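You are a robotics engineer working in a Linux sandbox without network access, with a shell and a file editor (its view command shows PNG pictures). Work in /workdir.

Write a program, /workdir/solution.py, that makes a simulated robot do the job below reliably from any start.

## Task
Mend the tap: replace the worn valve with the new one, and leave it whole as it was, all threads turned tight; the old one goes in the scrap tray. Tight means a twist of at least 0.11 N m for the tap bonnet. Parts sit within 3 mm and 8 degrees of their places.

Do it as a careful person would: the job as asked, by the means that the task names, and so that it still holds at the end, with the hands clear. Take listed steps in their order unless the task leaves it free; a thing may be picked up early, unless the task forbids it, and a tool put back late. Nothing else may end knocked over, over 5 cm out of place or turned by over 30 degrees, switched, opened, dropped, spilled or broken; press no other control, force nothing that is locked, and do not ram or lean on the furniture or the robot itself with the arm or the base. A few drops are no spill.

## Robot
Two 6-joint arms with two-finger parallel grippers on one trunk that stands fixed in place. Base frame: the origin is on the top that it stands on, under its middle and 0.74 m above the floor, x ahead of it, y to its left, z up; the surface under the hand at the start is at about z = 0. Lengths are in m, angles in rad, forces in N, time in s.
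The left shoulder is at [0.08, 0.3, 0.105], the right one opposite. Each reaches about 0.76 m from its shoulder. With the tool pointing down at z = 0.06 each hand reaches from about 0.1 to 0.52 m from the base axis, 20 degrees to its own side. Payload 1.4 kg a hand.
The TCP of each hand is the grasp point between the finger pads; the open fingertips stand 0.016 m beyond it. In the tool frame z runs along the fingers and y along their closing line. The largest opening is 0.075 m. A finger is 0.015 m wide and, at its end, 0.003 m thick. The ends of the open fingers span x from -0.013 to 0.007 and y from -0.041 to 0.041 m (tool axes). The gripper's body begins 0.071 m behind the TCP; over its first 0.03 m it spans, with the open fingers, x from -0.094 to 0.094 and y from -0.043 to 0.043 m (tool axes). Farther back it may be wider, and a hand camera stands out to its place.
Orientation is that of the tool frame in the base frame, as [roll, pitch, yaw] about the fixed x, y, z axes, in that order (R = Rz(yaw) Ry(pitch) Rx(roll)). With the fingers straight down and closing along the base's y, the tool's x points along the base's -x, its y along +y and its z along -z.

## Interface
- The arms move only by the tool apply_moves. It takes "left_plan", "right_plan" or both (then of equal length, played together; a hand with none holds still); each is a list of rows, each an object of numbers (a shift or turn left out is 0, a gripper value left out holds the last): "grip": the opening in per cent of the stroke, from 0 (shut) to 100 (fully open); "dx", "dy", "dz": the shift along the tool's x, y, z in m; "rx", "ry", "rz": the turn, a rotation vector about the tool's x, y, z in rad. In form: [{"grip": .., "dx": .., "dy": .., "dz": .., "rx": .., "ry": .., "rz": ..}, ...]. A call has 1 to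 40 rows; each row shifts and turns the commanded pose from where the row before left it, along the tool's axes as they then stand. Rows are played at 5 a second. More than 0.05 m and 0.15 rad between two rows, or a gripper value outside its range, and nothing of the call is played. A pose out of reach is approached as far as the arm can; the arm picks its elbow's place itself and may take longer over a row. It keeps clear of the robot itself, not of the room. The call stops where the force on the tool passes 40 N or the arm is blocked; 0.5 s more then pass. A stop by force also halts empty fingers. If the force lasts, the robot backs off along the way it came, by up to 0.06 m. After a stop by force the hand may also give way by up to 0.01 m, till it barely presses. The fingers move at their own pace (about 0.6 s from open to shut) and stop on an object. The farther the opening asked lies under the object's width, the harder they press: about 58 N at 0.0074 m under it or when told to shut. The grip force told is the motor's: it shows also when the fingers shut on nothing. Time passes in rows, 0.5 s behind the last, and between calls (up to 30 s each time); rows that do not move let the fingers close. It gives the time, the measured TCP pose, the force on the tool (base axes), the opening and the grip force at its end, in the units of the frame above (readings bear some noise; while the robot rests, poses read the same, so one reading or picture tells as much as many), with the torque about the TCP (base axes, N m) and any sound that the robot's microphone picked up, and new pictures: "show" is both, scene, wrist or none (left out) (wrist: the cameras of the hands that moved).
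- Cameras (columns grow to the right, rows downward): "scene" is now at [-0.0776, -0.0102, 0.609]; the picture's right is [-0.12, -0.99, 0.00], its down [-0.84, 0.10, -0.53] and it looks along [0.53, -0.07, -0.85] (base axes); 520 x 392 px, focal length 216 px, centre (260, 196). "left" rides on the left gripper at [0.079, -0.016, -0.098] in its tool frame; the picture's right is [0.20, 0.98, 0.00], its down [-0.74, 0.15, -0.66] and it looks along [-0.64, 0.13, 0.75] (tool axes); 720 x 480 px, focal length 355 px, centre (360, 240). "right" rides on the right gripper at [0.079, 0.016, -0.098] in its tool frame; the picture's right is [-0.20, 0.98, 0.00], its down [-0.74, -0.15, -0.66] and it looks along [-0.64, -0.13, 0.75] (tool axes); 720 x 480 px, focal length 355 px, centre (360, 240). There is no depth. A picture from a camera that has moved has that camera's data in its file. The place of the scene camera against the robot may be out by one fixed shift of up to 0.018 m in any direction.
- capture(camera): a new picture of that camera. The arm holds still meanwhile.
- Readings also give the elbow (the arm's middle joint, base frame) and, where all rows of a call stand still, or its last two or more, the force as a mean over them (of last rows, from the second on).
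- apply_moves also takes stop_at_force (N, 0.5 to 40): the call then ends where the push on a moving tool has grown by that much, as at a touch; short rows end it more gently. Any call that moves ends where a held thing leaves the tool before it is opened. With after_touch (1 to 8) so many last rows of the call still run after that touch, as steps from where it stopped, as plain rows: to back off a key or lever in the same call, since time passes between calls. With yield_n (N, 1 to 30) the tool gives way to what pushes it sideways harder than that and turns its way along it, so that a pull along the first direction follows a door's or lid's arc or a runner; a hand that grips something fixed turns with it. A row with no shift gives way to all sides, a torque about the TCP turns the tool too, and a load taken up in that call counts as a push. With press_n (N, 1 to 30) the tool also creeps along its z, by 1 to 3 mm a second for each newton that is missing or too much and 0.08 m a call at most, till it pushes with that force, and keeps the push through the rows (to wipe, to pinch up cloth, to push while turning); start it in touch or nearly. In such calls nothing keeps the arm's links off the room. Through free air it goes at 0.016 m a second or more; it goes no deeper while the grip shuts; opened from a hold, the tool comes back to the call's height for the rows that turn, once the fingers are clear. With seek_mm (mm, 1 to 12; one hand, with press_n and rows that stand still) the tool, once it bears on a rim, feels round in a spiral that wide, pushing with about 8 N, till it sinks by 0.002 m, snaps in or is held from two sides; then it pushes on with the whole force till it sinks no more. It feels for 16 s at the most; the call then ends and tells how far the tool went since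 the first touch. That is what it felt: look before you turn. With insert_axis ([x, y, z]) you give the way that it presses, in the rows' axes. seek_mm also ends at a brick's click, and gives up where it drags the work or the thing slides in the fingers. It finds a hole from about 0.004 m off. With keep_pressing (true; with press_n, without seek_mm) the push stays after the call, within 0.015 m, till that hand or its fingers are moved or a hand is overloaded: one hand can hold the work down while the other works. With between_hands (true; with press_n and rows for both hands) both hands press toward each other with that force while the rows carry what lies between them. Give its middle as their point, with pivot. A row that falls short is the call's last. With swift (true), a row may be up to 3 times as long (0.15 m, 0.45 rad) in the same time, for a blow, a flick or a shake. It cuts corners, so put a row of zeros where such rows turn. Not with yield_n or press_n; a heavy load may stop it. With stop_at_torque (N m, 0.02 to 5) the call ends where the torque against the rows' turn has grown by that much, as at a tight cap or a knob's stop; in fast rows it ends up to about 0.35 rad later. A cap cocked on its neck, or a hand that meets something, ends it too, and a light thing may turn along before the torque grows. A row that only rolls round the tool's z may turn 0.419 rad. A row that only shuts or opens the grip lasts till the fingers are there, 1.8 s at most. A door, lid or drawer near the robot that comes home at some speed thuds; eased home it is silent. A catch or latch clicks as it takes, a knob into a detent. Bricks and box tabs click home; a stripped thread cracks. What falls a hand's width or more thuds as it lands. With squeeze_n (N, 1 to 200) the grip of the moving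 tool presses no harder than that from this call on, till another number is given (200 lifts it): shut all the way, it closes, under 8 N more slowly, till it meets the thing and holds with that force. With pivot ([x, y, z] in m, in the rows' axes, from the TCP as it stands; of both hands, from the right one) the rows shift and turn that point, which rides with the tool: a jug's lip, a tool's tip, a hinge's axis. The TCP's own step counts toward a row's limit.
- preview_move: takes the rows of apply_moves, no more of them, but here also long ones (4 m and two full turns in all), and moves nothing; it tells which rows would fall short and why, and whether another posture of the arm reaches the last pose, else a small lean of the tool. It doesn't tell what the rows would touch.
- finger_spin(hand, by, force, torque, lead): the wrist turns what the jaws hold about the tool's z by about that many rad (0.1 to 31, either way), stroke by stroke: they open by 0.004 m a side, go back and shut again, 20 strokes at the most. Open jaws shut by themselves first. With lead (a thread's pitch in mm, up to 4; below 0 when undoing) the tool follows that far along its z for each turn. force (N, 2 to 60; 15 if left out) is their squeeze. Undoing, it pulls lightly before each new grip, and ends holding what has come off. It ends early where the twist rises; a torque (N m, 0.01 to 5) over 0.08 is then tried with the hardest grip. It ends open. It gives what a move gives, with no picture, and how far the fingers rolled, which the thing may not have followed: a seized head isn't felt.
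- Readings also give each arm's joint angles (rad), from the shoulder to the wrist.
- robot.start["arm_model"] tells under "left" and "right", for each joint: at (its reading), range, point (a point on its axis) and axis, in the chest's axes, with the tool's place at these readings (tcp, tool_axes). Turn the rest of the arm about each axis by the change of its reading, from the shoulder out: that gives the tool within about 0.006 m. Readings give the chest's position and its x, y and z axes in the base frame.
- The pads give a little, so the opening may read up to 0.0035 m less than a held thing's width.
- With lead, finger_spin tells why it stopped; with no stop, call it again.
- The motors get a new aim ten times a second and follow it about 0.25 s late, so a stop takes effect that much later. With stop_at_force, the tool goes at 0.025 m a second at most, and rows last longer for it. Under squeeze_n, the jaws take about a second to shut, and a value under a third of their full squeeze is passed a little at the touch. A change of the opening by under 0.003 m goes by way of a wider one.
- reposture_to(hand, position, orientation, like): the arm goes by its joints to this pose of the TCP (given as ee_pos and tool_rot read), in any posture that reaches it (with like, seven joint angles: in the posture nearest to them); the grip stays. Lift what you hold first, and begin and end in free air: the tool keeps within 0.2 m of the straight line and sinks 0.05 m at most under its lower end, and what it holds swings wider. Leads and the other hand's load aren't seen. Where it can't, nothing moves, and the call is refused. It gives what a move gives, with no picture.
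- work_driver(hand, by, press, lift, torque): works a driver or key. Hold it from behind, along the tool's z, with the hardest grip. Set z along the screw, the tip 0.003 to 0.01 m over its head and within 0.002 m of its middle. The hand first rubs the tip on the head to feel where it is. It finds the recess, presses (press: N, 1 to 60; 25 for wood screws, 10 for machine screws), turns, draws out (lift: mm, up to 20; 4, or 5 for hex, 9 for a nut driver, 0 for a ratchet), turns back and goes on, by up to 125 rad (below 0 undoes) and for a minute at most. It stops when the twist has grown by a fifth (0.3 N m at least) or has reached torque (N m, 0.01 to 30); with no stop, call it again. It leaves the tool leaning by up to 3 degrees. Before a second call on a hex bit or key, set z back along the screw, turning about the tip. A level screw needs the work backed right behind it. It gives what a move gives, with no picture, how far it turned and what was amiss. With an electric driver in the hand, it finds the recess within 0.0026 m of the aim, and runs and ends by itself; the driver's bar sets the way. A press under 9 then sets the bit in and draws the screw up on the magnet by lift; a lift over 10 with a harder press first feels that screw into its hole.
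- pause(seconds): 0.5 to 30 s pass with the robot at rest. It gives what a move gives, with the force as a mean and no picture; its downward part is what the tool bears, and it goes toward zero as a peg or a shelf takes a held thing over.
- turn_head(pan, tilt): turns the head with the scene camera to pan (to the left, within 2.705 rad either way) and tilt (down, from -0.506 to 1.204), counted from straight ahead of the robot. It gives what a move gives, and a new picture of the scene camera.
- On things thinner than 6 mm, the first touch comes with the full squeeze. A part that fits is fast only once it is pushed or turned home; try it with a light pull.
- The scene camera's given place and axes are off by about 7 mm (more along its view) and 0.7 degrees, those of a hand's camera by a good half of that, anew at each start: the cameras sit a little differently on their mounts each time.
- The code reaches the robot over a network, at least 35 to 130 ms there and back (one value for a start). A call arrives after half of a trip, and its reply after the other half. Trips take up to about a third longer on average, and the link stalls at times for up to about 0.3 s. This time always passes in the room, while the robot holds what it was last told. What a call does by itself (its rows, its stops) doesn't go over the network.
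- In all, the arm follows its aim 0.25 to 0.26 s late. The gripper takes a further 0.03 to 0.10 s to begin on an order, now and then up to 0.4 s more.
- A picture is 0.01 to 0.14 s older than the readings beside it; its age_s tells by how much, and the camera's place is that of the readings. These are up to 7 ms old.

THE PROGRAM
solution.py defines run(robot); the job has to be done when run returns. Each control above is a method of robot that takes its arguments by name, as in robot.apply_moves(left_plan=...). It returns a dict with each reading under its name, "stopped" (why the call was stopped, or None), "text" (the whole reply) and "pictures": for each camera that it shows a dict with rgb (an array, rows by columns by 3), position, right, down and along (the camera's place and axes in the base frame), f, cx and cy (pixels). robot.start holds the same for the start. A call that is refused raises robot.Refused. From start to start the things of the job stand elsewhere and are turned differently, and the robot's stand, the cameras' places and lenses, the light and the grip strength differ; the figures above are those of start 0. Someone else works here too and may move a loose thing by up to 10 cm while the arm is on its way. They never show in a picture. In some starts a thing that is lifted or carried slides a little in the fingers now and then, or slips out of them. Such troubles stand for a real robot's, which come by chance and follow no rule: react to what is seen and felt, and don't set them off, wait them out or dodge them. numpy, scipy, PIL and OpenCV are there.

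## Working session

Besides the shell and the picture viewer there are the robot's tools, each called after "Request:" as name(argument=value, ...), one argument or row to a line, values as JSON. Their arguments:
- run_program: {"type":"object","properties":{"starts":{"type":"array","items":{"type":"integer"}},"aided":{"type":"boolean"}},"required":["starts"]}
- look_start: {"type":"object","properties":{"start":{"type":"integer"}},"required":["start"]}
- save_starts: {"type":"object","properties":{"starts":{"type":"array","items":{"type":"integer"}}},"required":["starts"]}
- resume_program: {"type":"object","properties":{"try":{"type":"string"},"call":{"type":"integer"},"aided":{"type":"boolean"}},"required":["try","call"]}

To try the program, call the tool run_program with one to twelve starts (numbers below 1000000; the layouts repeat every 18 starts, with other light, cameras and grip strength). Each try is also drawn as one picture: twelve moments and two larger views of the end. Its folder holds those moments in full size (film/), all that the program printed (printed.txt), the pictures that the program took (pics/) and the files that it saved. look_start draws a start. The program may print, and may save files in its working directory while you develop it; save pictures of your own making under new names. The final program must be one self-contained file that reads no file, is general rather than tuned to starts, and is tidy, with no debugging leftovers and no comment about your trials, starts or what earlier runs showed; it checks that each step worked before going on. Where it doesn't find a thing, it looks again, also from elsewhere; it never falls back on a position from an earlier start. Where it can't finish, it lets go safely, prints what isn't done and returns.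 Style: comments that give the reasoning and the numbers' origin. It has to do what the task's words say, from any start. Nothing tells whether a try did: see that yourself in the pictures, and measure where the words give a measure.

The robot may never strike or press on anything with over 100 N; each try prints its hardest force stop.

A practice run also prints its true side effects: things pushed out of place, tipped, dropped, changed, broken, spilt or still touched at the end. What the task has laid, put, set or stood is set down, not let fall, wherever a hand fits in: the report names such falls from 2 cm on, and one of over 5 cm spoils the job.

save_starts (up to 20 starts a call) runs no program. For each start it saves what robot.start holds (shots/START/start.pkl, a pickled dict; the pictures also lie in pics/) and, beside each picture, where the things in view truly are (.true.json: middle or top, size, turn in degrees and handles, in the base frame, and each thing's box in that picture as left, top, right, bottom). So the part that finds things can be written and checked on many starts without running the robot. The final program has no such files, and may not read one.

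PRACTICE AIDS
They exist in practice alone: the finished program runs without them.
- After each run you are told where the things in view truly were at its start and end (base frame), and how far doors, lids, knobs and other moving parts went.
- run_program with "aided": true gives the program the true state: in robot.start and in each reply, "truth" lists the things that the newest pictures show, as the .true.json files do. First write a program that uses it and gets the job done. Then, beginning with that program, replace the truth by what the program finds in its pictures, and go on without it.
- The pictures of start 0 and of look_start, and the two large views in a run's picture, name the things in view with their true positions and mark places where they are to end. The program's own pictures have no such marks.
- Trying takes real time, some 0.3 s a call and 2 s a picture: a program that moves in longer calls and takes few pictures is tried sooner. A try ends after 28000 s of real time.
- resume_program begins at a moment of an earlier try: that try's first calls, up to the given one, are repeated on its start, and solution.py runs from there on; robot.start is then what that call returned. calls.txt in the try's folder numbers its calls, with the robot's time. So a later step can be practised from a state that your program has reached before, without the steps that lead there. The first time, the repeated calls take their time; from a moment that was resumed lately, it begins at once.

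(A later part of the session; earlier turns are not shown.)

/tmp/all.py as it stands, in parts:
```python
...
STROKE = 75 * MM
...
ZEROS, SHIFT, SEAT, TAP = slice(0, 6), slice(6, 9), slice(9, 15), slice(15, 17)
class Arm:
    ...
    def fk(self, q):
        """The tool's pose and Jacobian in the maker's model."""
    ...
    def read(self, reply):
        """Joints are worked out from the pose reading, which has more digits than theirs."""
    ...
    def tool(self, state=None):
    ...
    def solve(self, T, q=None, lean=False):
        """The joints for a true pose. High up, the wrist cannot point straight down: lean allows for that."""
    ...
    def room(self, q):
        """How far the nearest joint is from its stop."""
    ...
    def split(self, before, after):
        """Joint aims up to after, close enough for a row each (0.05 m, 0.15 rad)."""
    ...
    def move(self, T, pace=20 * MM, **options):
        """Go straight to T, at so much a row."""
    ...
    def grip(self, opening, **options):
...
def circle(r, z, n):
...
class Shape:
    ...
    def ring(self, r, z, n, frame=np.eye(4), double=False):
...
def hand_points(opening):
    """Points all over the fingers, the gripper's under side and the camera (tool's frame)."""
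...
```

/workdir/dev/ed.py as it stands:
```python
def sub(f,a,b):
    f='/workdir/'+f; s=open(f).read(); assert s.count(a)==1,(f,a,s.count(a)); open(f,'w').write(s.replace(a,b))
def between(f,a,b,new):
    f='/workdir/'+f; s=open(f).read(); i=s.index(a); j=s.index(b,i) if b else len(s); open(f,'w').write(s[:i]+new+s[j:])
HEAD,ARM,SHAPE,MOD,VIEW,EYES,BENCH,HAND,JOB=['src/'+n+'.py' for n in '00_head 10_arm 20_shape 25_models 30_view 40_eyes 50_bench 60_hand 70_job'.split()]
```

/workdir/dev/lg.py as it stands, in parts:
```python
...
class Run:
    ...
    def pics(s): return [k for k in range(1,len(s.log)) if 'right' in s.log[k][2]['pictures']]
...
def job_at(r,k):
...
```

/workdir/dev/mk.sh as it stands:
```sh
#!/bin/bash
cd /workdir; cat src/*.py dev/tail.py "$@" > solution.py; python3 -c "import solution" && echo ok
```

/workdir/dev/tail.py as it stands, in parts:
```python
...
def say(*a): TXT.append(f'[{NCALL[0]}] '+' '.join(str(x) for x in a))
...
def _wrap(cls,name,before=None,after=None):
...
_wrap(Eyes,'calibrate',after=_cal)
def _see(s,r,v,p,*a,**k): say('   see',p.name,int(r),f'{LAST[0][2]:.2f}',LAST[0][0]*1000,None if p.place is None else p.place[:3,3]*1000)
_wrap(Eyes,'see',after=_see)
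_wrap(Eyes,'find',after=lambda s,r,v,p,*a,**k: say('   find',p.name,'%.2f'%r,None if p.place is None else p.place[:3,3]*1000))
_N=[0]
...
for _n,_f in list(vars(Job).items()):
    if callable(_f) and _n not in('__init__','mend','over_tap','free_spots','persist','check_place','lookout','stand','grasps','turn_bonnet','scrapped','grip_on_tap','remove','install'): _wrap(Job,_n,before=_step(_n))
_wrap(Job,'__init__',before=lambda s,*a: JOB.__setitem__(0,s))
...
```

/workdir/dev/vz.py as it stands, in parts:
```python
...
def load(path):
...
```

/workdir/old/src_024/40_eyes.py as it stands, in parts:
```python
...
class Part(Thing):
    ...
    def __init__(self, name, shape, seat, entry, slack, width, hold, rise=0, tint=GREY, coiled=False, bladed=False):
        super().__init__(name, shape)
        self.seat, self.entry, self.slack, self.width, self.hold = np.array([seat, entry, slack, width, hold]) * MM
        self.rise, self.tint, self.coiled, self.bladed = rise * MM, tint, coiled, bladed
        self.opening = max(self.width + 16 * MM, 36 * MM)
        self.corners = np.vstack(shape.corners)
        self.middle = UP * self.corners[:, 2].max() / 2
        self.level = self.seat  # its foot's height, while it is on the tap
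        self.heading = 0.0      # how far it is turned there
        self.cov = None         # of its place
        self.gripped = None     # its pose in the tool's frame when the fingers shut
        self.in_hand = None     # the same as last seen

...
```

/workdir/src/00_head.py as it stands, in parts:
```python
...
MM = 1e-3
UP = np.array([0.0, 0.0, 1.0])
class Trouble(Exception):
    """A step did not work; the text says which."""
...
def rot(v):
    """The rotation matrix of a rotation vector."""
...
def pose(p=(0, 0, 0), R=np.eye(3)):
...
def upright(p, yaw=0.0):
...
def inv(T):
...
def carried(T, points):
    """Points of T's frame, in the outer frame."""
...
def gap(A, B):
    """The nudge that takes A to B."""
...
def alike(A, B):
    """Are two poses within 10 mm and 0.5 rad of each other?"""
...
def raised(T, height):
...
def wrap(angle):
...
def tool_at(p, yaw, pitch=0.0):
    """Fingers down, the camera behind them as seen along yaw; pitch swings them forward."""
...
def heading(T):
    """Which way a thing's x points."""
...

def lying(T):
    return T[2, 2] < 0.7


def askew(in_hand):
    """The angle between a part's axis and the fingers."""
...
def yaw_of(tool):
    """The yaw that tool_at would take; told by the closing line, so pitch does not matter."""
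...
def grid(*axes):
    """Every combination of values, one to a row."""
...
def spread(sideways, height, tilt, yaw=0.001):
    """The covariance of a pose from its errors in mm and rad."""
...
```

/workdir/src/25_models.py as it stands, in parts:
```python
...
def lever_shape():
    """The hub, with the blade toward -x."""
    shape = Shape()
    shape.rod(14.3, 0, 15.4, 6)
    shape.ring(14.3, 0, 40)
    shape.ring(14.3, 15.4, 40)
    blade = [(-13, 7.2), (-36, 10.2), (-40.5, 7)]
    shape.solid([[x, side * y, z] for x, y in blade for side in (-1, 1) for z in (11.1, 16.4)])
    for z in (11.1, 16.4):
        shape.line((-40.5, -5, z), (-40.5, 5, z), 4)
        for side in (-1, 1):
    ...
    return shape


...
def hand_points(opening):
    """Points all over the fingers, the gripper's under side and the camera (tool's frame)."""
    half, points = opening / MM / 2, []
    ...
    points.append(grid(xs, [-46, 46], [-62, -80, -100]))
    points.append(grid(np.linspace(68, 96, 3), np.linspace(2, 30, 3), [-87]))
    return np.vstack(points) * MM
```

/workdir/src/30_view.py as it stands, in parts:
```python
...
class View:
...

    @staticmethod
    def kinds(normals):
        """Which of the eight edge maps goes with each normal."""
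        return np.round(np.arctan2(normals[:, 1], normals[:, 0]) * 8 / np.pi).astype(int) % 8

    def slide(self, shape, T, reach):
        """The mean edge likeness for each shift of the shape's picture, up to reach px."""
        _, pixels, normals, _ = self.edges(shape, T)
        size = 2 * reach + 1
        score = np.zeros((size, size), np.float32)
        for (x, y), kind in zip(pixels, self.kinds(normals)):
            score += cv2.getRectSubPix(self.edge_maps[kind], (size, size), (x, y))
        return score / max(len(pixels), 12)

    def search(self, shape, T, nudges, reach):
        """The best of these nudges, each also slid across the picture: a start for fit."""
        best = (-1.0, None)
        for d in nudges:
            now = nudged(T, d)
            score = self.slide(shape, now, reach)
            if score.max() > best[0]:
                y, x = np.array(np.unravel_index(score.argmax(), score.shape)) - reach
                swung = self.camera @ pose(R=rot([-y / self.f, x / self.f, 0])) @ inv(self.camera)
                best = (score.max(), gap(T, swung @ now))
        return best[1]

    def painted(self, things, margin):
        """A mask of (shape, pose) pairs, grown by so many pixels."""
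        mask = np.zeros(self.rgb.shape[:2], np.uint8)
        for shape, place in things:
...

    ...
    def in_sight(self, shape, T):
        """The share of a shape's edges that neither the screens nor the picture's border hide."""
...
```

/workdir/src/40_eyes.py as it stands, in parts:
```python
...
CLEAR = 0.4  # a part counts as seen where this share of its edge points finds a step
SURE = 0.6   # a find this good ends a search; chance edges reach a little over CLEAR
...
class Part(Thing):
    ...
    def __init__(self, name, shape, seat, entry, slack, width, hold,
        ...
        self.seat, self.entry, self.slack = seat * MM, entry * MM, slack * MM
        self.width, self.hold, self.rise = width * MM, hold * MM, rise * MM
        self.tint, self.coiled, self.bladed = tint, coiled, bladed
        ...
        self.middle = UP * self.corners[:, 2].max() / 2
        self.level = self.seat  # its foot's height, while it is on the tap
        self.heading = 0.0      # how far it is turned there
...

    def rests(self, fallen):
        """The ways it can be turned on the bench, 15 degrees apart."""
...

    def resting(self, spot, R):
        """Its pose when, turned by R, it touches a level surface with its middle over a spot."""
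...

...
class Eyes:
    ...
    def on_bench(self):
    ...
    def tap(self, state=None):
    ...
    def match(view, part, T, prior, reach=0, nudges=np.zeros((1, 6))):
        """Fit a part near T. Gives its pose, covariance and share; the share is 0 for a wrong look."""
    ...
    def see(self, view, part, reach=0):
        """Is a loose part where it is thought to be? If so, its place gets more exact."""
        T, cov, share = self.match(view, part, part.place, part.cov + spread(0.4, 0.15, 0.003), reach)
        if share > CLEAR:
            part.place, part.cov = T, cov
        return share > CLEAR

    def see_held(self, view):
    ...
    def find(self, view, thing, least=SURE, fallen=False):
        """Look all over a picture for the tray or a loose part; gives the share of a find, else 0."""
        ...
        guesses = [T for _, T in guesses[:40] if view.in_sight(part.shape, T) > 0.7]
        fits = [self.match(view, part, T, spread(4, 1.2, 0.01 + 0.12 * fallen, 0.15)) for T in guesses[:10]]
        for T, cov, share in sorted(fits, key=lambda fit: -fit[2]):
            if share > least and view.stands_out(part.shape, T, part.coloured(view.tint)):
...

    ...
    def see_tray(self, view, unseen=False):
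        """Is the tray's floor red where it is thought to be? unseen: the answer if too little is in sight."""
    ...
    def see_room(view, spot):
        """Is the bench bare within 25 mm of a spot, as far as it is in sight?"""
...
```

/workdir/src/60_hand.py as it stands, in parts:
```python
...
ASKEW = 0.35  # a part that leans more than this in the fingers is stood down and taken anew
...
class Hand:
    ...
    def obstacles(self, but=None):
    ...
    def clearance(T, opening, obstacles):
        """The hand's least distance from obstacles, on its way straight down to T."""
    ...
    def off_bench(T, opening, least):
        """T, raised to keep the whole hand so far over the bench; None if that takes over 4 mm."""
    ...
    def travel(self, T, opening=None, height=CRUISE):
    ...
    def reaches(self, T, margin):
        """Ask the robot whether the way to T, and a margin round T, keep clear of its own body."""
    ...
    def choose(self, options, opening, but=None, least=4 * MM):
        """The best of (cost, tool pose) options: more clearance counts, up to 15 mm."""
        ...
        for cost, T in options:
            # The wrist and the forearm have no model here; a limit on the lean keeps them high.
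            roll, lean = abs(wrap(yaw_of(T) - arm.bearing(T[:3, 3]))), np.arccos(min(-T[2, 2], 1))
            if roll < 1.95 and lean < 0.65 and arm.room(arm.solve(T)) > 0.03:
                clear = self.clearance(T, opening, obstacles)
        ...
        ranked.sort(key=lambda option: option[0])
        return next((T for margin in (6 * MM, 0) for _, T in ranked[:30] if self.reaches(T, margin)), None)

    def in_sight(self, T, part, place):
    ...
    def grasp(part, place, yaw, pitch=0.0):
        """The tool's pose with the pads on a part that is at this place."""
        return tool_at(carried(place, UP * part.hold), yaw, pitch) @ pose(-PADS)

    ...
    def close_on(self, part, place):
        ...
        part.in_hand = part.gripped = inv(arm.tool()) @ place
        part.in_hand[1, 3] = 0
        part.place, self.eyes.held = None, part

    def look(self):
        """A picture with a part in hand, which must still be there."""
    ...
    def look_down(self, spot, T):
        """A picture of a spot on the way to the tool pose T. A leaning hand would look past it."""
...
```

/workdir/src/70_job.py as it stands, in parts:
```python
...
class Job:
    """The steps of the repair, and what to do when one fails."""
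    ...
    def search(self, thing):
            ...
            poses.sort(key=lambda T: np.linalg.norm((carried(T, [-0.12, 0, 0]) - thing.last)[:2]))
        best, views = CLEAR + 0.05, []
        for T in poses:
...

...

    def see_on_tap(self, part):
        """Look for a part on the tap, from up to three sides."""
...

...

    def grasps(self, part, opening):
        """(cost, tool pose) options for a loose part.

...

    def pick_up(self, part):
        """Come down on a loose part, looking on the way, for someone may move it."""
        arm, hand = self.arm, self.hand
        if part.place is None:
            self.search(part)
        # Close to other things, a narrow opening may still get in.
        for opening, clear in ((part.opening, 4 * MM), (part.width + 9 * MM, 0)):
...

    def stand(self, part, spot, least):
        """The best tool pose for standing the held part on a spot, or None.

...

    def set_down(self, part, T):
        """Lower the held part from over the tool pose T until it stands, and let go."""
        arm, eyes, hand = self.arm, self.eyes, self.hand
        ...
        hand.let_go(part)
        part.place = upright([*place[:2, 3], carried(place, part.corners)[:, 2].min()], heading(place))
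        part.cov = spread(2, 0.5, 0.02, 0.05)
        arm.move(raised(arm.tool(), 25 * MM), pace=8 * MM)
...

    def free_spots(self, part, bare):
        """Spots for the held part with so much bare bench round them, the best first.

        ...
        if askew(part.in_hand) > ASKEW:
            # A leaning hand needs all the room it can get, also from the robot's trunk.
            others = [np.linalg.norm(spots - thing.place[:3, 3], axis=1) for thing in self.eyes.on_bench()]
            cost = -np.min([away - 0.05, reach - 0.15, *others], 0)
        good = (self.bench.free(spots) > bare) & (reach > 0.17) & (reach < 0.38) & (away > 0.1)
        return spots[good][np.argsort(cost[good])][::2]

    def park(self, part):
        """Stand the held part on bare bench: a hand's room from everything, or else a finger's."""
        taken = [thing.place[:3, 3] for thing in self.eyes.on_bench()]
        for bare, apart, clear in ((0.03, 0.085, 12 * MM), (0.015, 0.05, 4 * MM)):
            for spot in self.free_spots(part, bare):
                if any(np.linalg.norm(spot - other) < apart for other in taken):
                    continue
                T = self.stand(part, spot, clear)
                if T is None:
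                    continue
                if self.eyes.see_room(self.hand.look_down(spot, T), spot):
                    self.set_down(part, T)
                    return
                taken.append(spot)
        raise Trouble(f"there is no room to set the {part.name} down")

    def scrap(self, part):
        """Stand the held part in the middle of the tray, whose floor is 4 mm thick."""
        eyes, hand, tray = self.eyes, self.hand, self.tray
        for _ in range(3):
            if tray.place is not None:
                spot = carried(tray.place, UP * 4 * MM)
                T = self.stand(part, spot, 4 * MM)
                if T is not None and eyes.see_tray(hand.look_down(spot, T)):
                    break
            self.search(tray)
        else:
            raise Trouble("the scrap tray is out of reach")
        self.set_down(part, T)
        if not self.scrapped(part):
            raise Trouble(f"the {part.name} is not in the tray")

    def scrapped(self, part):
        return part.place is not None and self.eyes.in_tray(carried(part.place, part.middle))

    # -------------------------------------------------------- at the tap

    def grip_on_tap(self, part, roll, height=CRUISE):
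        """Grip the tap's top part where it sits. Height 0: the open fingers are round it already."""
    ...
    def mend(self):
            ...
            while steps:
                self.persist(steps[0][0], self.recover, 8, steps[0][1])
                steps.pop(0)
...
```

```bash
cd /workdir; ls runs/030_start2 runs/030_start2/film runs/027_start5404 runs/027_start5404/film; cat runs/027_start5404/printed.txt
```

```text
runs/027_start5404:
calls.txt
film
film.png
pics
printed.txt
solution.py

runs/027_start5404/film:
00_0s.png
01_24s.png
02_52s.png
03_93s.png
04_123s.png
05_159s.png
06_203s.png
07_258s.png
08_322s.png
09_462s.png
10_594s.png
11_702s.png

runs/030_start2:
calls.txt
film
film.png
log.pkl
log.txt
pics
printed.txt
solution.py

runs/030_start2/film:
00_0s.png
01_20s.png
02_42s.png
03_60s.png
04_76s.png
05_94s.png
06_117s.png
07_138s.png
08_163s.png
09_192s.png
10_228s.png
11_260s.png
Trying again, since a move ended early: stopped in row 9 (right hand): the held thing left the tool; the commanded pose is now the measured one.
Trying again, since the lever was not found.
Trying again, since the lever was not found.
Trying again, since the spring was not where it had been.
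Trying again, since the spring is held awkwardly.
Trying again, since the spring is held awkwardly.
Trying again, since the spring was not where it had been.
Trying again, since the spring was not where it had been.
Trying again, since the spring was not where it had been.
Trying again, since the spring was not where it had been.
Stopped, since the fingers missed the spring. Not done: install the spring, install the bonnet, install the lever
```

View /workdir/runs/030_start2/film.png

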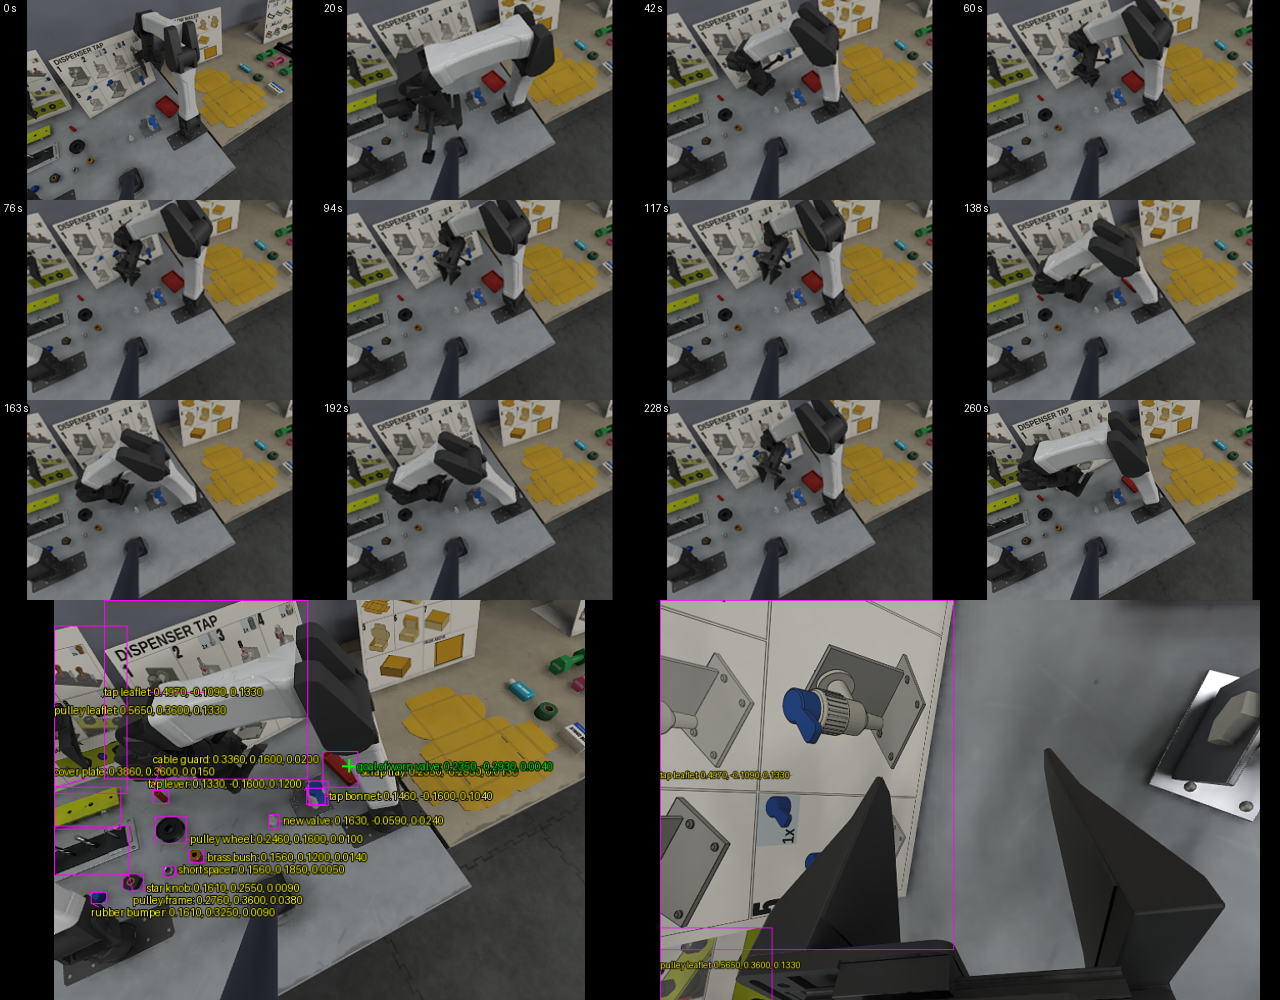

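```bash
cd /workdir; grep -n "SHIFT\| OK " runs/029_start8107/log.txt | cut -c1-120; ls runs/027_start5404/pics | head -80 | tr '\n' ' '
```

```text
17:[14] SHIFT 0 [ 139.8 -254.4    0.2]
19:[16] 1 -5.67 roll -0.53 pitch 0.00 OK 12 
20:[17] 2 -5.63 roll -0.61 pitch 0.00 OK 12 
40:[37] 22 -4.26 roll -0.59 pitch -0.25 OK 12 
70:[67] 52 -3.23 roll -0.51 pitch -0.25 OK 12 
94:[91] 76 -2.28 roll -0.58 pitch -0.50 OK 12 
103:[100] 85 -1.77 roll -0.50 pitch -0.50 OK 12 
105:[102] SHIFT -0.003 [ 136.8 -254.4    0.2]
108:[105] 2 -5.66 roll -0.54 pitch 0.00 OK 9 
158:[155] 52 -3.17 roll -0.53 pitch -0.25 OK 9 
192:[189] 86 -1.71 roll -0.51 pitch -0.50 OK 9 
196:[193] SHIFT -0.012 [ 127.8 -254.4    0.2]
266:[263] 69 -2.45 roll -0.38 pitch -0.25 OK 9 
000_left.json 000_left.png 000_right.json 000_right.png 000_scene.json 000_scene.png 001_scene.json 001_scene.png 002_right.json 002_right.png 004_right.json 004_right.png 007_right.json 007_right.png 009_right.json 009_right.png 012_right.json 012_right.png 014_right.json 014_right.png 017_right.json 017_right.png 021_right.json 021_right.png 027_right.json 027_right.png 030_right.json 030_right.png 038_right.json 038_right.png 040_right.json 040_right.png 043_right.json 043_right.png 045_right.json 045_right.png 048_right.json 048_right.png 050_right.json 050_right.png 053_right.json 053_right.png 055_right.json 055_right.png 058_right.json 058_right.png 060_right.json 060_right.png 063_right.json 063_right.png 066_right.json 066_right.png 068_right.json 068_right.png 072_right.json 072_right.png 074_right.json 074_right.png 077_right.json 077_right.png 079_right.json 079_right.png 081_right.json 081_right.png 084_right.json 084_right.png 086_right.json 086_right.png 089_right.json 089_right.png 091_right.json 091_right.png 094_right.json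 094_right.png 096_right.json 096_right.png 099_right.json 099_right.png 101_right.json 101_right.png 
```

```bash
cd /workdir; ls runs/027_start5404/pics/*right.png | wc -l; ls runs/027_start5404/pics/*right.png | tail -62 | xargs -n1 basename | tr '\n' ' '; tail -5 runs/027_start5404/calls.txt | cut -c1-200; cat dev/mont.py; python3 dev/mont.py pics/m5404b.png 6 0.36 - $(ls runs/027_start5404/pics/*right.png | tail -36)
```

```text
131
258_right.png 260_right.png 274_right.png 278_right.png 280_right.png 283_right.png 285_right.png 287_right.png 289_right.png 291_right.png 294_right.png 296_right.png 298_right.png 300_right.png 302_right.png 309_right.png 311_right.png 313_right.png 330_right.png 334_right.png 337_right.png 344_right.png 346_right.png 348_right.png 350_right.png 352_right.png 355_right.png 357_right.png 359_right.png 361_right.png 363_right.png 365_right.png 371_right.png 373_right.png 375_right.png 392_right.png 395_right.png 399_right.png 406_right.png 408_right.png 410_right.png 415_right.png 417_right.png 419_right.png 421_right.png 424_right.png 426_right.png 438_right.png 440_right.png 442_right.png 444_right.png 460_right.png 462_right.png 465_right.png 485_right.png 487_right.png 489_right.png 491_right.png 493_right.png 521_right.png 523_right.png 525_right.png 483 696.4 s apply_moves
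484 697.2 s apply_moves
485 698.4 s apply_moves
486 700.5 s apply_moves
487 702.1 s apply_moves
import sys
from PIL import Image, ImageDraw
def mont(files,out,cols=2,scale=1.0,crop=None):
    ims=[]
    for f in files:
        im=Image.open(f).convert('RGB')
        if crop: im=im.crop(crop)
        im=im.resize((int(im.width*scale),int(im.height*scale)),Image.BICUBIC)
        ImageDraw.Draw(im).text((3,3),'/'.join(f.split('/')[-3::2]),fill=(255,0,0)); ims.append(im)
    w=max(i.width for i in ims);h=max(i.height for i in ims)
    M=Image.new('RGB',(w*cols,h*((len(ims)+cols-1)//cols)))
    for i,im in enumerate(ims): M.paste(im,((i%cols)*w,(i//cols)*h))
    M.save(out)
if __name__=='__main__':
    out=sys.argv[1];cols=int(sys.argv[2]);scale=float(sys.argv[3]);crop=None if sys.argv[4]=='-' else tuple(map(int,sys.argv[4].split(',')))
    mont(sys.argv[5:],out,cols,scale,crop)
```

View /workdir/pics/m5404b.png

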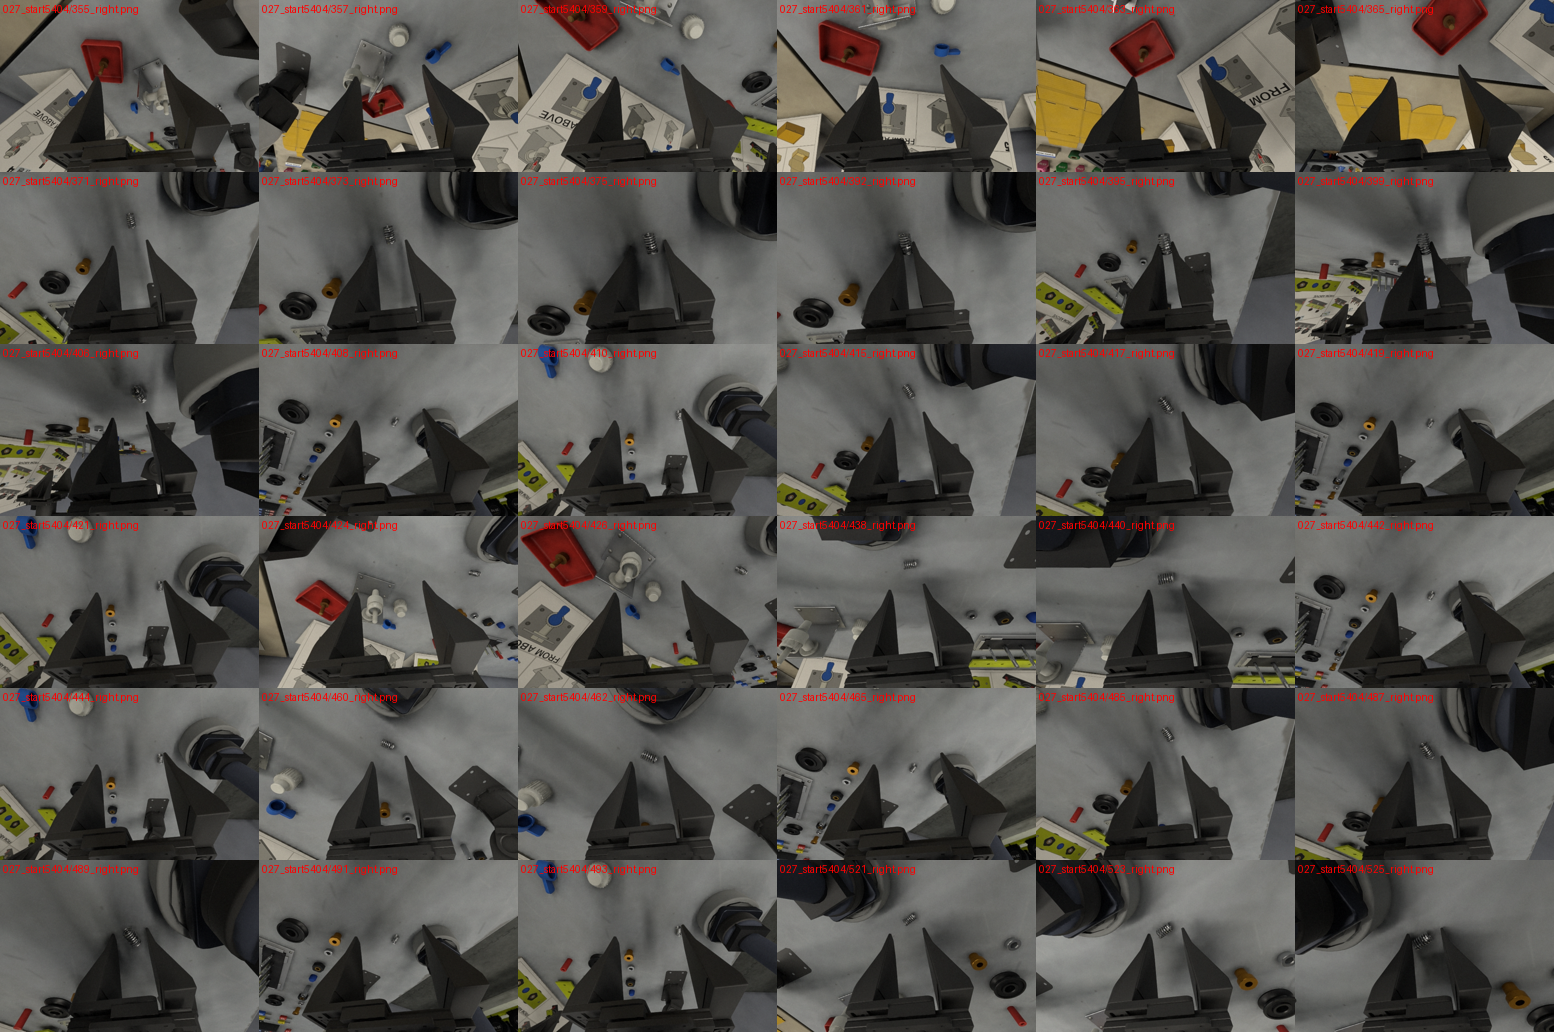

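```bash
cd /workdir; cp -r src old/src_027; python3 - <<'E'
import cv2,numpy as np,glob
ims=[]
for f in sorted(glob.glob('runs/027_start5404/pics/*right.png'))[10:60]:
    im=cv2.imread(f); l=np.log(im.astype(np.float32)+20); m=((l[...,0]-l[...,2]>0.4)&(l[...,0]-l[...,1]>0.15)).astype(np.uint8)
    n,lab,st,c=cv2.connectedComponentsWithStats(m)
    if n<2: continue
    k=1+st[1:,4].argmax()
    if st[k,4]<900: continue
    x,y=np.clip(c[k].astype(int),55,[665,425]); z=cv2.resize(im[y-55:y+55,x-55:x+55],None,fx=1.8,fy=1.8,interpolation=cv2.INTER_CUBIC)
    z=np.clip(z*1.5,0,255).astype(np.uint8); cv2.putText(z,f.split('/')[-1][:3],(3,14),0,.5,(0,255,255)); ims.append(z)
ims=ims[:24]
while len(ims)%8: ims.append(ims[0]*0)
cv2.imwrite('pics/lev.png',np.vstack([np.hstack(ims[i:i+8]) for i in range(0,len(ims),8)]))
E
```

```text
(no output)
```

View /workdir/pics/lev.png

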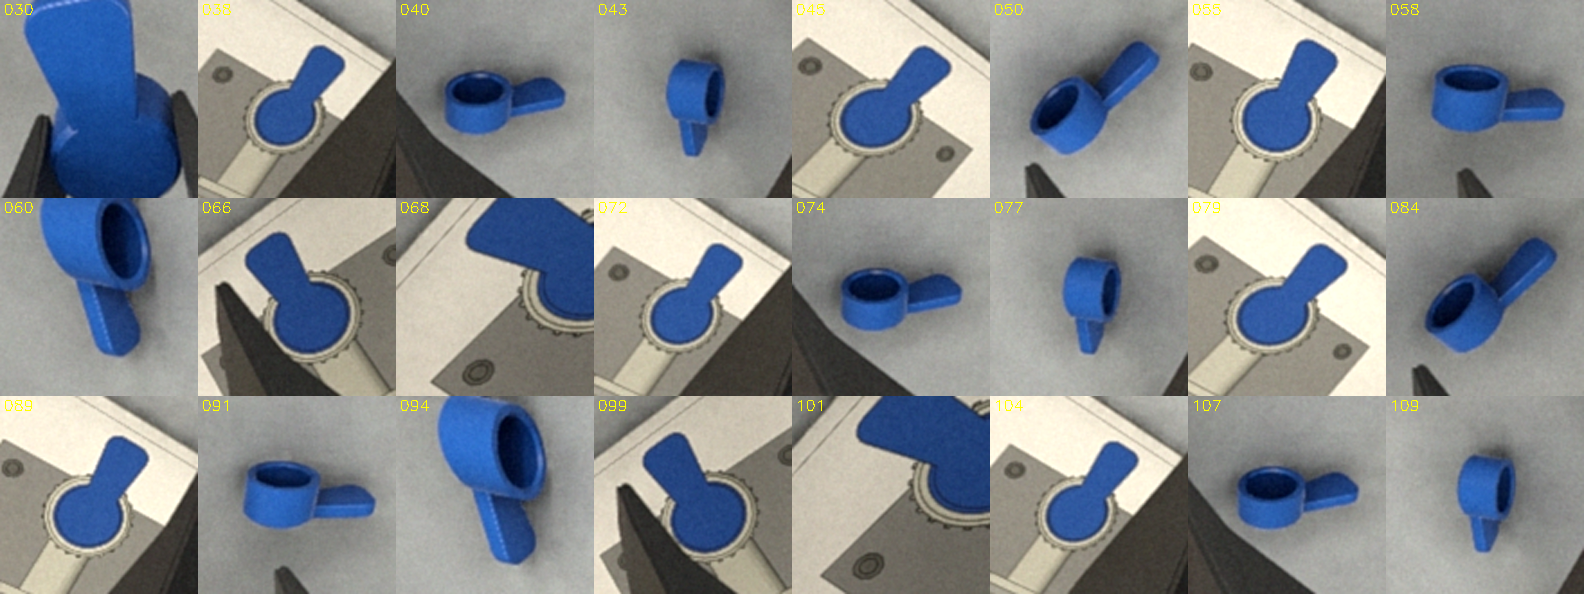

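```bash
cd /workdir; cat > dev/p31.py <<'E'
exec(open('/workdir/dev/ed.py').read())
sub(HEAD,'''def lying(T):
    return T[2, 2] < 0.7
''','''def falls(T):
    """By how many quarter turns a thing has fallen over: 1 on its side, 2 on its back."""
    return round(np.arccos(np.clip(T[2, 2], -1, 1)) / (np.pi / 2))
''')
sub(MOD,'''    shape.ring(14.3, 0, 40)
    shape.ring(14.3, 15.4, 40)
''','''    for r, z, n in ((10.8, 0, 30), (14.3, 0, 40), (14.3, 15.4, 40)):
        shape.ring(r, z, n)
''')
sub(MOD,'''"""Points all over the fingers, the gripper's under side and the camera (tool's frame)."""''',
 '''"""Points all over the fingers, the gripper's under side, the camera and the wrist (tool's frame)."""''')
sub(MOD,'''    points.append(grid(np.linspace(68, 96, 3), np.linspace(2, 30, 3), [-87]))
''','''    points.append(grid(np.linspace(26, 96, 6), np.linspace(2, 30, 3), [-87]))
    # The wrist's motors swing round the roll axis, which is 44 mm off the fingers'.
    points += [circle(r, z, 20)[0] - [44, 0, 0] for r, z in grid([45, 70], [-140, -190, -240])]
''')
between(EYES,'''        self.width, self.hold, self.rise =''','''        self.level = self.seat''','''        self.rise, self.tint, self.coiled, self.bladed = rise * MM, tint, coiled, bladed
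        self.across = width, (0, 0, hold)
        self.take(lengthwise=False)
        self.corners = np.vstack(shape.corners)
        self.middle = UP * self.corners[:, 2].max() / 2
        # Let go at a tilt, it rocks upright while its middle is well over its foot.
        self.rock = 0.7 * np.arctan2(self.corners[:, 0].max(), self.middle[2])
''')
between(EYES,'''    def rests(self, fallen):''','''    def resting(''','''    def take(self, lengthwise):
        """Set the grip. A lever on its side goes between the pads from its hub to its blade's tip."""
        width, hold = (55, (-13, 0, 12)) if lengthwise else self.across
        self.width, self.hold = width * MM, np.array(hold) * MM
        # 8 mm to spare on each side, and at least enough for the camera to see between the fingers.
        self.opening = max(self.width + 16 * MM, 36 * MM)

    def rests(self, fallen):
        """The ways it can be turned on the bench, 15 degrees apart: upright, and maybe fallen too."""
        turns = [rot(UP * yaw) for yaw in np.radians(range(0, 360, 15))]
        if not self.bladed:
            return turns[:1] + [R @ rot([0, np.pi / 2, 0]) for R in turns] * fallen
        # On either side, the lever's blade dips by 0.11 rad to the bench.
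        ways = [rot([0, -0.11 * (k % 2), 0]) @ rot([k * np.pi / 2, 0, 0]) for k in range(4 if fallen else 1)]
        return [R @ way for R in turns for way in ways]

''')
sub(EYES,'''        """Is a loose part where it is thought to be? If so, its place gets more exact."""
''','''        """Fit a loose part where it is thought to be, which makes its place more exact; gives the share."""
''')
sub(EYES,'''            part.place, part.cov = T, cov
        return share > CLEAR
''','''            part.place, part.cov = T, cov
        return share
''')
sub(EYES,'''        fits = [self.match(view, part, T, spread(4, 1.2, 0.01 + 0.12 * fallen, 0.15)) for T in guesses[:10]]
''','''        fits = [self.match(view, part, T, spread(4, 1.2, 0.13 if falls(T) else 0.01, 0.15))
                for T in guesses[:10]]
''')
sub(HAND,'''            # The wrist and the forearm have no model here; a limit on the lean keeps them high.
''','''            # The forearm has no model here; a limit on the lean keeps it higher than the tap.
''')
sub(HAND,'lean < 0.65 and','lean < 1 and')
sub(HAND,'''        return next((T for margin in (6 * MM, 0) for _, T in ranked[:30] if self.reaches(T, margin)), None)
''','''        for margin, best in ((6 * MM, ranked[:40]), (0, ranked)):
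            for _, T in best:
                if self.reaches(T, margin):
                    return T
        return None
''')
sub(HAND,'carried(place, UP * part.hold)','carried(place, part.hold)')
sub(HAND,'''        part.in_hand[1, 3] = 0
''','''        part.in_hand[1, 3] = -part.in_hand[1, :2] @ part.hold[:2]  # the pads centre it
''')
between(JOB,'''        best, views = CLEAR + 0.05, []''','''    def see_on_tap(self, part):''','''        # A grey part on its side has many look-alikes, so it is looked for last.
        grey = thing in (self.valve, self.spring, self.bonnet)
        best, views = CLEAR + 0.05, []
        for T in poses:
            self.hand.travel(T, None if self.eyes.held else STROKE)
            views.append(self.eyes.look())
            best = max(best, self.eyes.find(views[-1], thing, best, fallen=not grey))
            if best > SURE:
                return
        for view in views * grey:
            best = max(best, self.eyes.find(view, thing, best, fallen=True))
        if thing.place is None:
            raise Trouble(f"the {thing.name} was not found")

    def check_place(self, part, reach):
        """Is a loose part where it is thought to be, and does no other pose fit better? If not, find it."""
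        view, place = self.eyes.look(), part.place
        share = self.eyes.see(view, part, reach)
        if share < SURE and self.eyes.find(view, part, max(share, CLEAR) + 0.1, fallen=True):
            return alike(part.place, place) and share > CLEAR
        if share <= CLEAR:
            self.search(part)
        return share > CLEAR

''')
between(JOB,'''    def grasps(self, part, opening):''','''        arm, hand = self.arm, self.hand
        if part.place is None:''','''    @staticmethod
    def leans(place, pitches):
        """(yaw, pitch) pairs with the hand over the end of a fallen part that is to come up.

        That is its top, or the blade of a lever on its back.
        """
        x, y, _ = place[:3, 2] if falls(place) == 1 else -place[:3, 0]
        return [(np.arctan2(way * y, way * x), -way * pitch) for way in (1, -1) for pitch in pitches]

    def grasps(self, part, opening):
        """(cost, tool pose) options for a loose part.

        Most of all the fingers should be along its axis. Then the lever's blade should
        point back, the camera have a clear view, and the wrist be near its middle.
        """
        hand, place = self.hand, part.place
        yaws = heading(place) + np.array([0, -0.35, 0.35, np.pi]) if part.bladed else np.arange(0, 6.2, 0.1)
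        ways = self.leans(place, np.arange(7) / 10) if falls(place) else grid(yaws, np.arange(-2, 3) / 4)
        for yaw, pitch in ways:
            T = hand.off_bench(hand.grasp(part, place, yaw, pitch), opening, 2 * MM)
            if T is not None:
                cost = 6 * askew(inv(T) @ place) + 0.5 * abs(wrap(yaw - self.arm.bearing(T[:3, 3])))
                cost += 3 * (part.bladed and not falls(place)) * abs(wrap(yaw - heading(place)))
                cost += 2 * sum(alike(T, other) for other in self.tried)
                yield cost - 3 * hand.in_sight(raised(T, 0.02), part, place), T

    def pick_up(self, part):
        """Come down on a loose part, looking on the way, for someone may move it."""
''')
sub(JOB,'''        # Close to other things, a narrow''','''        part.take(lengthwise=part.bladed and falls(part.place) == 1)
        # Close to other things, a narrow''')
between(JOB,'''    def stand(self, part, spot, least):''','''    def set_down(''','''    def put(self, part, spot, least, quarters):
        """The best tool pose for putting the held part on a spot, fallen by so many quarters, or None.

        A part that was taken lying needs a hand that leans far over to stand it. Where
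        the bench is in the way of that, the part is let go tilted and rocks upright.
        """
        hand, bearing, options = self.hand, self.arm.bearing(spot), []
        lean = np.arctan2(-part.in_hand[0, 2], -part.in_hand[2, 2])
        most = np.clip(abs(lean) - quarters * np.pi / 2, 0, 0.25 if quarters else part.rock)
        for yaw, tilt in grid(np.arange(0, 2 * np.pi, 0.3), np.linspace(0, most, 1 + int(most / 0.08))):
            tipped = rot(part.in_hand[1, :3] * np.sign(lean) * (quarters * np.pi / 2 + tilt))
            place = part.resting(spot, rot(UP * yaw) @ tipped)
            T = hand.off_bench(place @ inv(part.in_hand), part.opening, 0)
            if T is not None and (not quarters or part is self.worn or self.roomy(part, place)):
                # The lever is to be taken again with its blade toward the arm.
                roll = wrap((yaw if part.bladed else yaw_of(T)) - bearing)
                options.append((20 * tilt + 0.5 * abs(roll), T))
        return hand.choose(options, part.opening, least=least)

    def roomy(self, part, place):
        """Could the hand lean well over a part that lay at this place?"""
        options = [(0, self.hand.grasp(part, place, *way)) for way in self.leans(place, [0.6])]
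        return self.hand.choose(options, STROKE) is not None

''')
sub(JOB,'''"""Lower the held part from over the tool pose T until it stands, and let go."""''','''"""Lower the held part from over the tool pose T until the bench bears it, and let go."""''')
sub(JOB,'''        part.place = upright([*place[:2, 3], carried(place, part.corners)[:, 2].min()], heading(place))
        part.cov =''','''        foot = [*place[:2, 3], carried(place, part.corners)[:, 2].min()]
        part.place = place if falls(place) else upright(foot, heading(place))
        part.cov =''')
between(JOB,'''            # A leaning hand needs all the room''','''        good = (self.bench''','''            # A leaning hand needs all the room it can get, also from the robot's trunk.
            others = [thing.place[:3, 3] for thing in self.eyes.on_bench()] + [np.zeros(3)]
            rooms = [np.linalg.norm(spots - other, axis=1) for other in others]
            cost = -np.min([away - 0.05, reach - 0.15, rooms.pop() - 0.1, *rooms], 0)
''')
between(JOB,'''    def park(self, part):''','''    def scrapped(''','''    def park(self, part):
        """Stand the held part on bare bench: a hand's room from everything, or else a finger's.

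        If the hand cannot lean far enough for that, the part is laid where it can be taken better.
        """
        taken = [thing.place[:3, 3] for thing in self.eyes.on_bench()]
        for quarters in range(1 + int(askew(part.in_hand) / (np.pi / 2) + 0.6)):
            for bare, apart, clear in ((0.03, 0.085, 12 * MM), (0.015, 0.05, 4 * MM)):
                for spot in self.free_spots(part, bare):
                    if any(np.linalg.norm(spot - other) < apart for other in taken):
                        continue
                    T = self.put(part, spot, clear, quarters)
                    if T is None:
                        continue
                    if self.eyes.see_room(self.hand.look_down(spot, T), spot):
                        self.set_down(part, T)
                        return
                    taken.append(spot)
        raise Trouble(f"there is no room to set the {part.name} down")

    def scrap(self, part):
        """Stand the held part in the middle of the tray, or else lay it there. The floor is 4 mm thick."""
        eyes, hand, tray = self.eyes, self.hand, self.tray
        for _ in range(3):
            if tray.place is not None:
                spot = carried(tray.place, UP * 4 * MM)
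                T = self.put(part, spot, 4 * MM, 0)
                T = self.put(part, spot, 4 * MM, 1) if T is None else T
                if T is not None and eyes.see_tray(hand.look_down(spot, T)):
                    break
            self.search(tray)
        else:
            raise Trouble("the scrap tray is out of reach")
        self.set_down(part, T)
        if not self.scrapped(part):
            raise Trouble(f"the {part.name} is not in the tray")

''')
sub(JOB,'self.recover, 8,','self.recover, 12,')
sub('dev/tail.py',"'lookout','stand','grasps'","'lookout','put','roomy','leans','grasps'")
sub('dev/tail.py',"""say('   see',p.name,int(r),""","""say('   see',p.name,'%.2f'%r,""")
sub('dev/tail.py',"""'%.2f'%r,None if p.place is None else p.place[:3,3]*1000))""","""'%.2f'%r,None if p.place is None else (p.place[:3,3]*1000,falls(p.place),p.place[:3,2]*10)))""")
E
python3 dev/p31.py; grep -n "lying(\|self.stand" src/*.py; dev/mk.sh
cat > /tmp/t1.py <<'E'
exec(open('/workdir/dev/lg.py').read())
import glob
from PIL import Image
d='/workdir/runs/027_start5404/pics/'
r=Run('025_start44')
j,_=job_at(r,r.pics()[3])
ims=[]
for k in (40,43,50,58,60,74,77,84):
    p=json.load(open(d+'%03d_right.json'%k)); 
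    if k==40: print(p.keys())
    break
E
python3 /tmp/t1.py; cat runs/027_start5404/pics/040_right.json
```

```text
ok
dict_keys(['position', 'right', 'down', 'along', 'f', 'cx', 'cy', 'age_s'])
{"position": [0.1274, -0.1309, 0.2608], "right": [0.3929, 0.9191, -0.0296], "down": [0.7089, -0.2822, 0.6464], "along": [0.5857, -0.275, -0.7624], "f": 355.1, "cx": 360.0, "cy": 240.0, "age_s": 0.044}
```

```bash
cd /workdir; cat > dev/x_top.py <<'E'

# topple parts behind the program's back
_TOP={}
def _topple(j,p,spot):
    arm,hand,rng=j.arm,j.hand,_TOP['rng']; base=arm.tool()
    for _ in range(400):
        a=rng.uniform(0,6.3); size=rng.uniform(1.1,1.5) if p.bladed else rng.uniform(.7,1.1)
        T=tool_at([*spot[:2],0],arm.bearing(spot)+rng.uniform(-1.6,1.6))@pose(R=rot(size*np.array([np.cos(a),np.sin(a),0])))
        low=min(carried(T,hand_points(p.opening))[:,2].min(),carried(T@p.in_hand,p.corners)[:,2].min())
        T=raised(T,max(0.015-low,0.05))
        if T[2,3]<0.11 and abs(wrap(yaw_of(T)-arm.bearing(spot)))<1.9 and arm.room(arm.solve(T))>0.08 and np.linalg.norm(gap(arm.fk(arm.solve(T)+arm.state[ZEROS])[0],T)[3:])<.01 and hand.clearance(T,p.opening,hand.obstacles())>0.02 and hand.reaches(T,0.005): break
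    else: say('NO TOPPLE'); return
    hand.travel(T,height=0.2); arm.move(T,pace=0.012); arm.grip(p.width+12*MM); arm.grip(p.width+12*MM); say('DROPPED',p.name,T[:3,3]*1000,'%.2f'%size)
    arm.move(raised(T,0.05)); arm.grip(0); hand.travel(tool_at(spot,arm.bearing(spot)),height=0.18); hand.look()
def _plan(j):
    if not _TOP:
        rng=_TOP['rng']=np.random.default_rng(int(abs(j.arm.q[0])*1e7))
        for n in _WHICH(rng): _TOP[n]=True
_WHICH=lambda rng: ['lever',['spring','spring','bonnet','new valve','worn valve'][rng.integers(5)]]
_sd=Job.set_down
def _set_down(j,p,T):
    _plan(j)
    if p is not j.worn and _TOP.pop(p.name,0): _topple(j,p,T[:3,3])
    _sd(j,p,T)
Job.set_down=_set_down
def _mid(name):
    f=getattr(Job,name)
    def g(j,p,*a):
        if p in (j.worn,j.valve) and _TOP.pop(p.name,0):
            for s in j.free_spots(p,0.03):
                if all(np.linalg.norm(s-t.place[:3,3])>0.06 for t in j.eyes.on_bench()): _topple(j,p,s); break
        return f(j,p,*a)
    setattr(Job,name,g)
_mid('scrap'); _mid('lead_in')
_wrap(Job,'put',after=lambda s,r,p,spot,least,q: r is not None and say('   PUT',p.name,q,spot*1000,'askew %.2f lean %.2f roll %.2f'%(askew(p.in_hand),askew(r),wrap(yaw_of(r)-s.arm.bearing(spot)))))
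_wrap(Hand,'close_on',after=lambda s,r,p,*a: askew(p.in_hand)>ASKEW and say('   LEANING',p.name,'askew %.2f lean %.2f roll %.2f'%(askew(p.in_hand),askew(s.arm.tool()),wrap(yaw_of(s.arm.tool())-s.arm.bearing(s.arm.tool()[:3,3])))))
E
dev/mk.sh dev/x_top.py; cat dev/sum.sh
```

```text
ok
#!/bin/bash
# sum.sh 019 : anomalies per start
cd /workdir
for d in $(ls -dv runs/$1_start*); do echo -n "${d#runs/}: "; grep "lead_in\|dip" $d/log.txt | awk '{printf "%s", ($2=="lead_in"? " "substr($3,1,1) : ".")}'; echo -n " tw $(grep twist $d/log.txt | awk '{printf "%s ", $NF}')"; grep "  on_tap" $d/log.txt | sed 's/.*on_tap [a-z ]*//; s/np.float64//g; s/[() ]//g' | tr '\n' ' '; echo -n " cal0:$(grep -c 'cal .* 0 0' $d/log.txt) held0:$(grep -c 'held 0' $d/log.txt) see0:$(grep -c 'see .* 0 0' $d/log.txt) "; grep "TROUBLE\|Trace\| ! " $d/log.txt | grep -v "heard: pop\|heard: snap" | cut -c1-140 | tr '\n' ';'; echo; done
```

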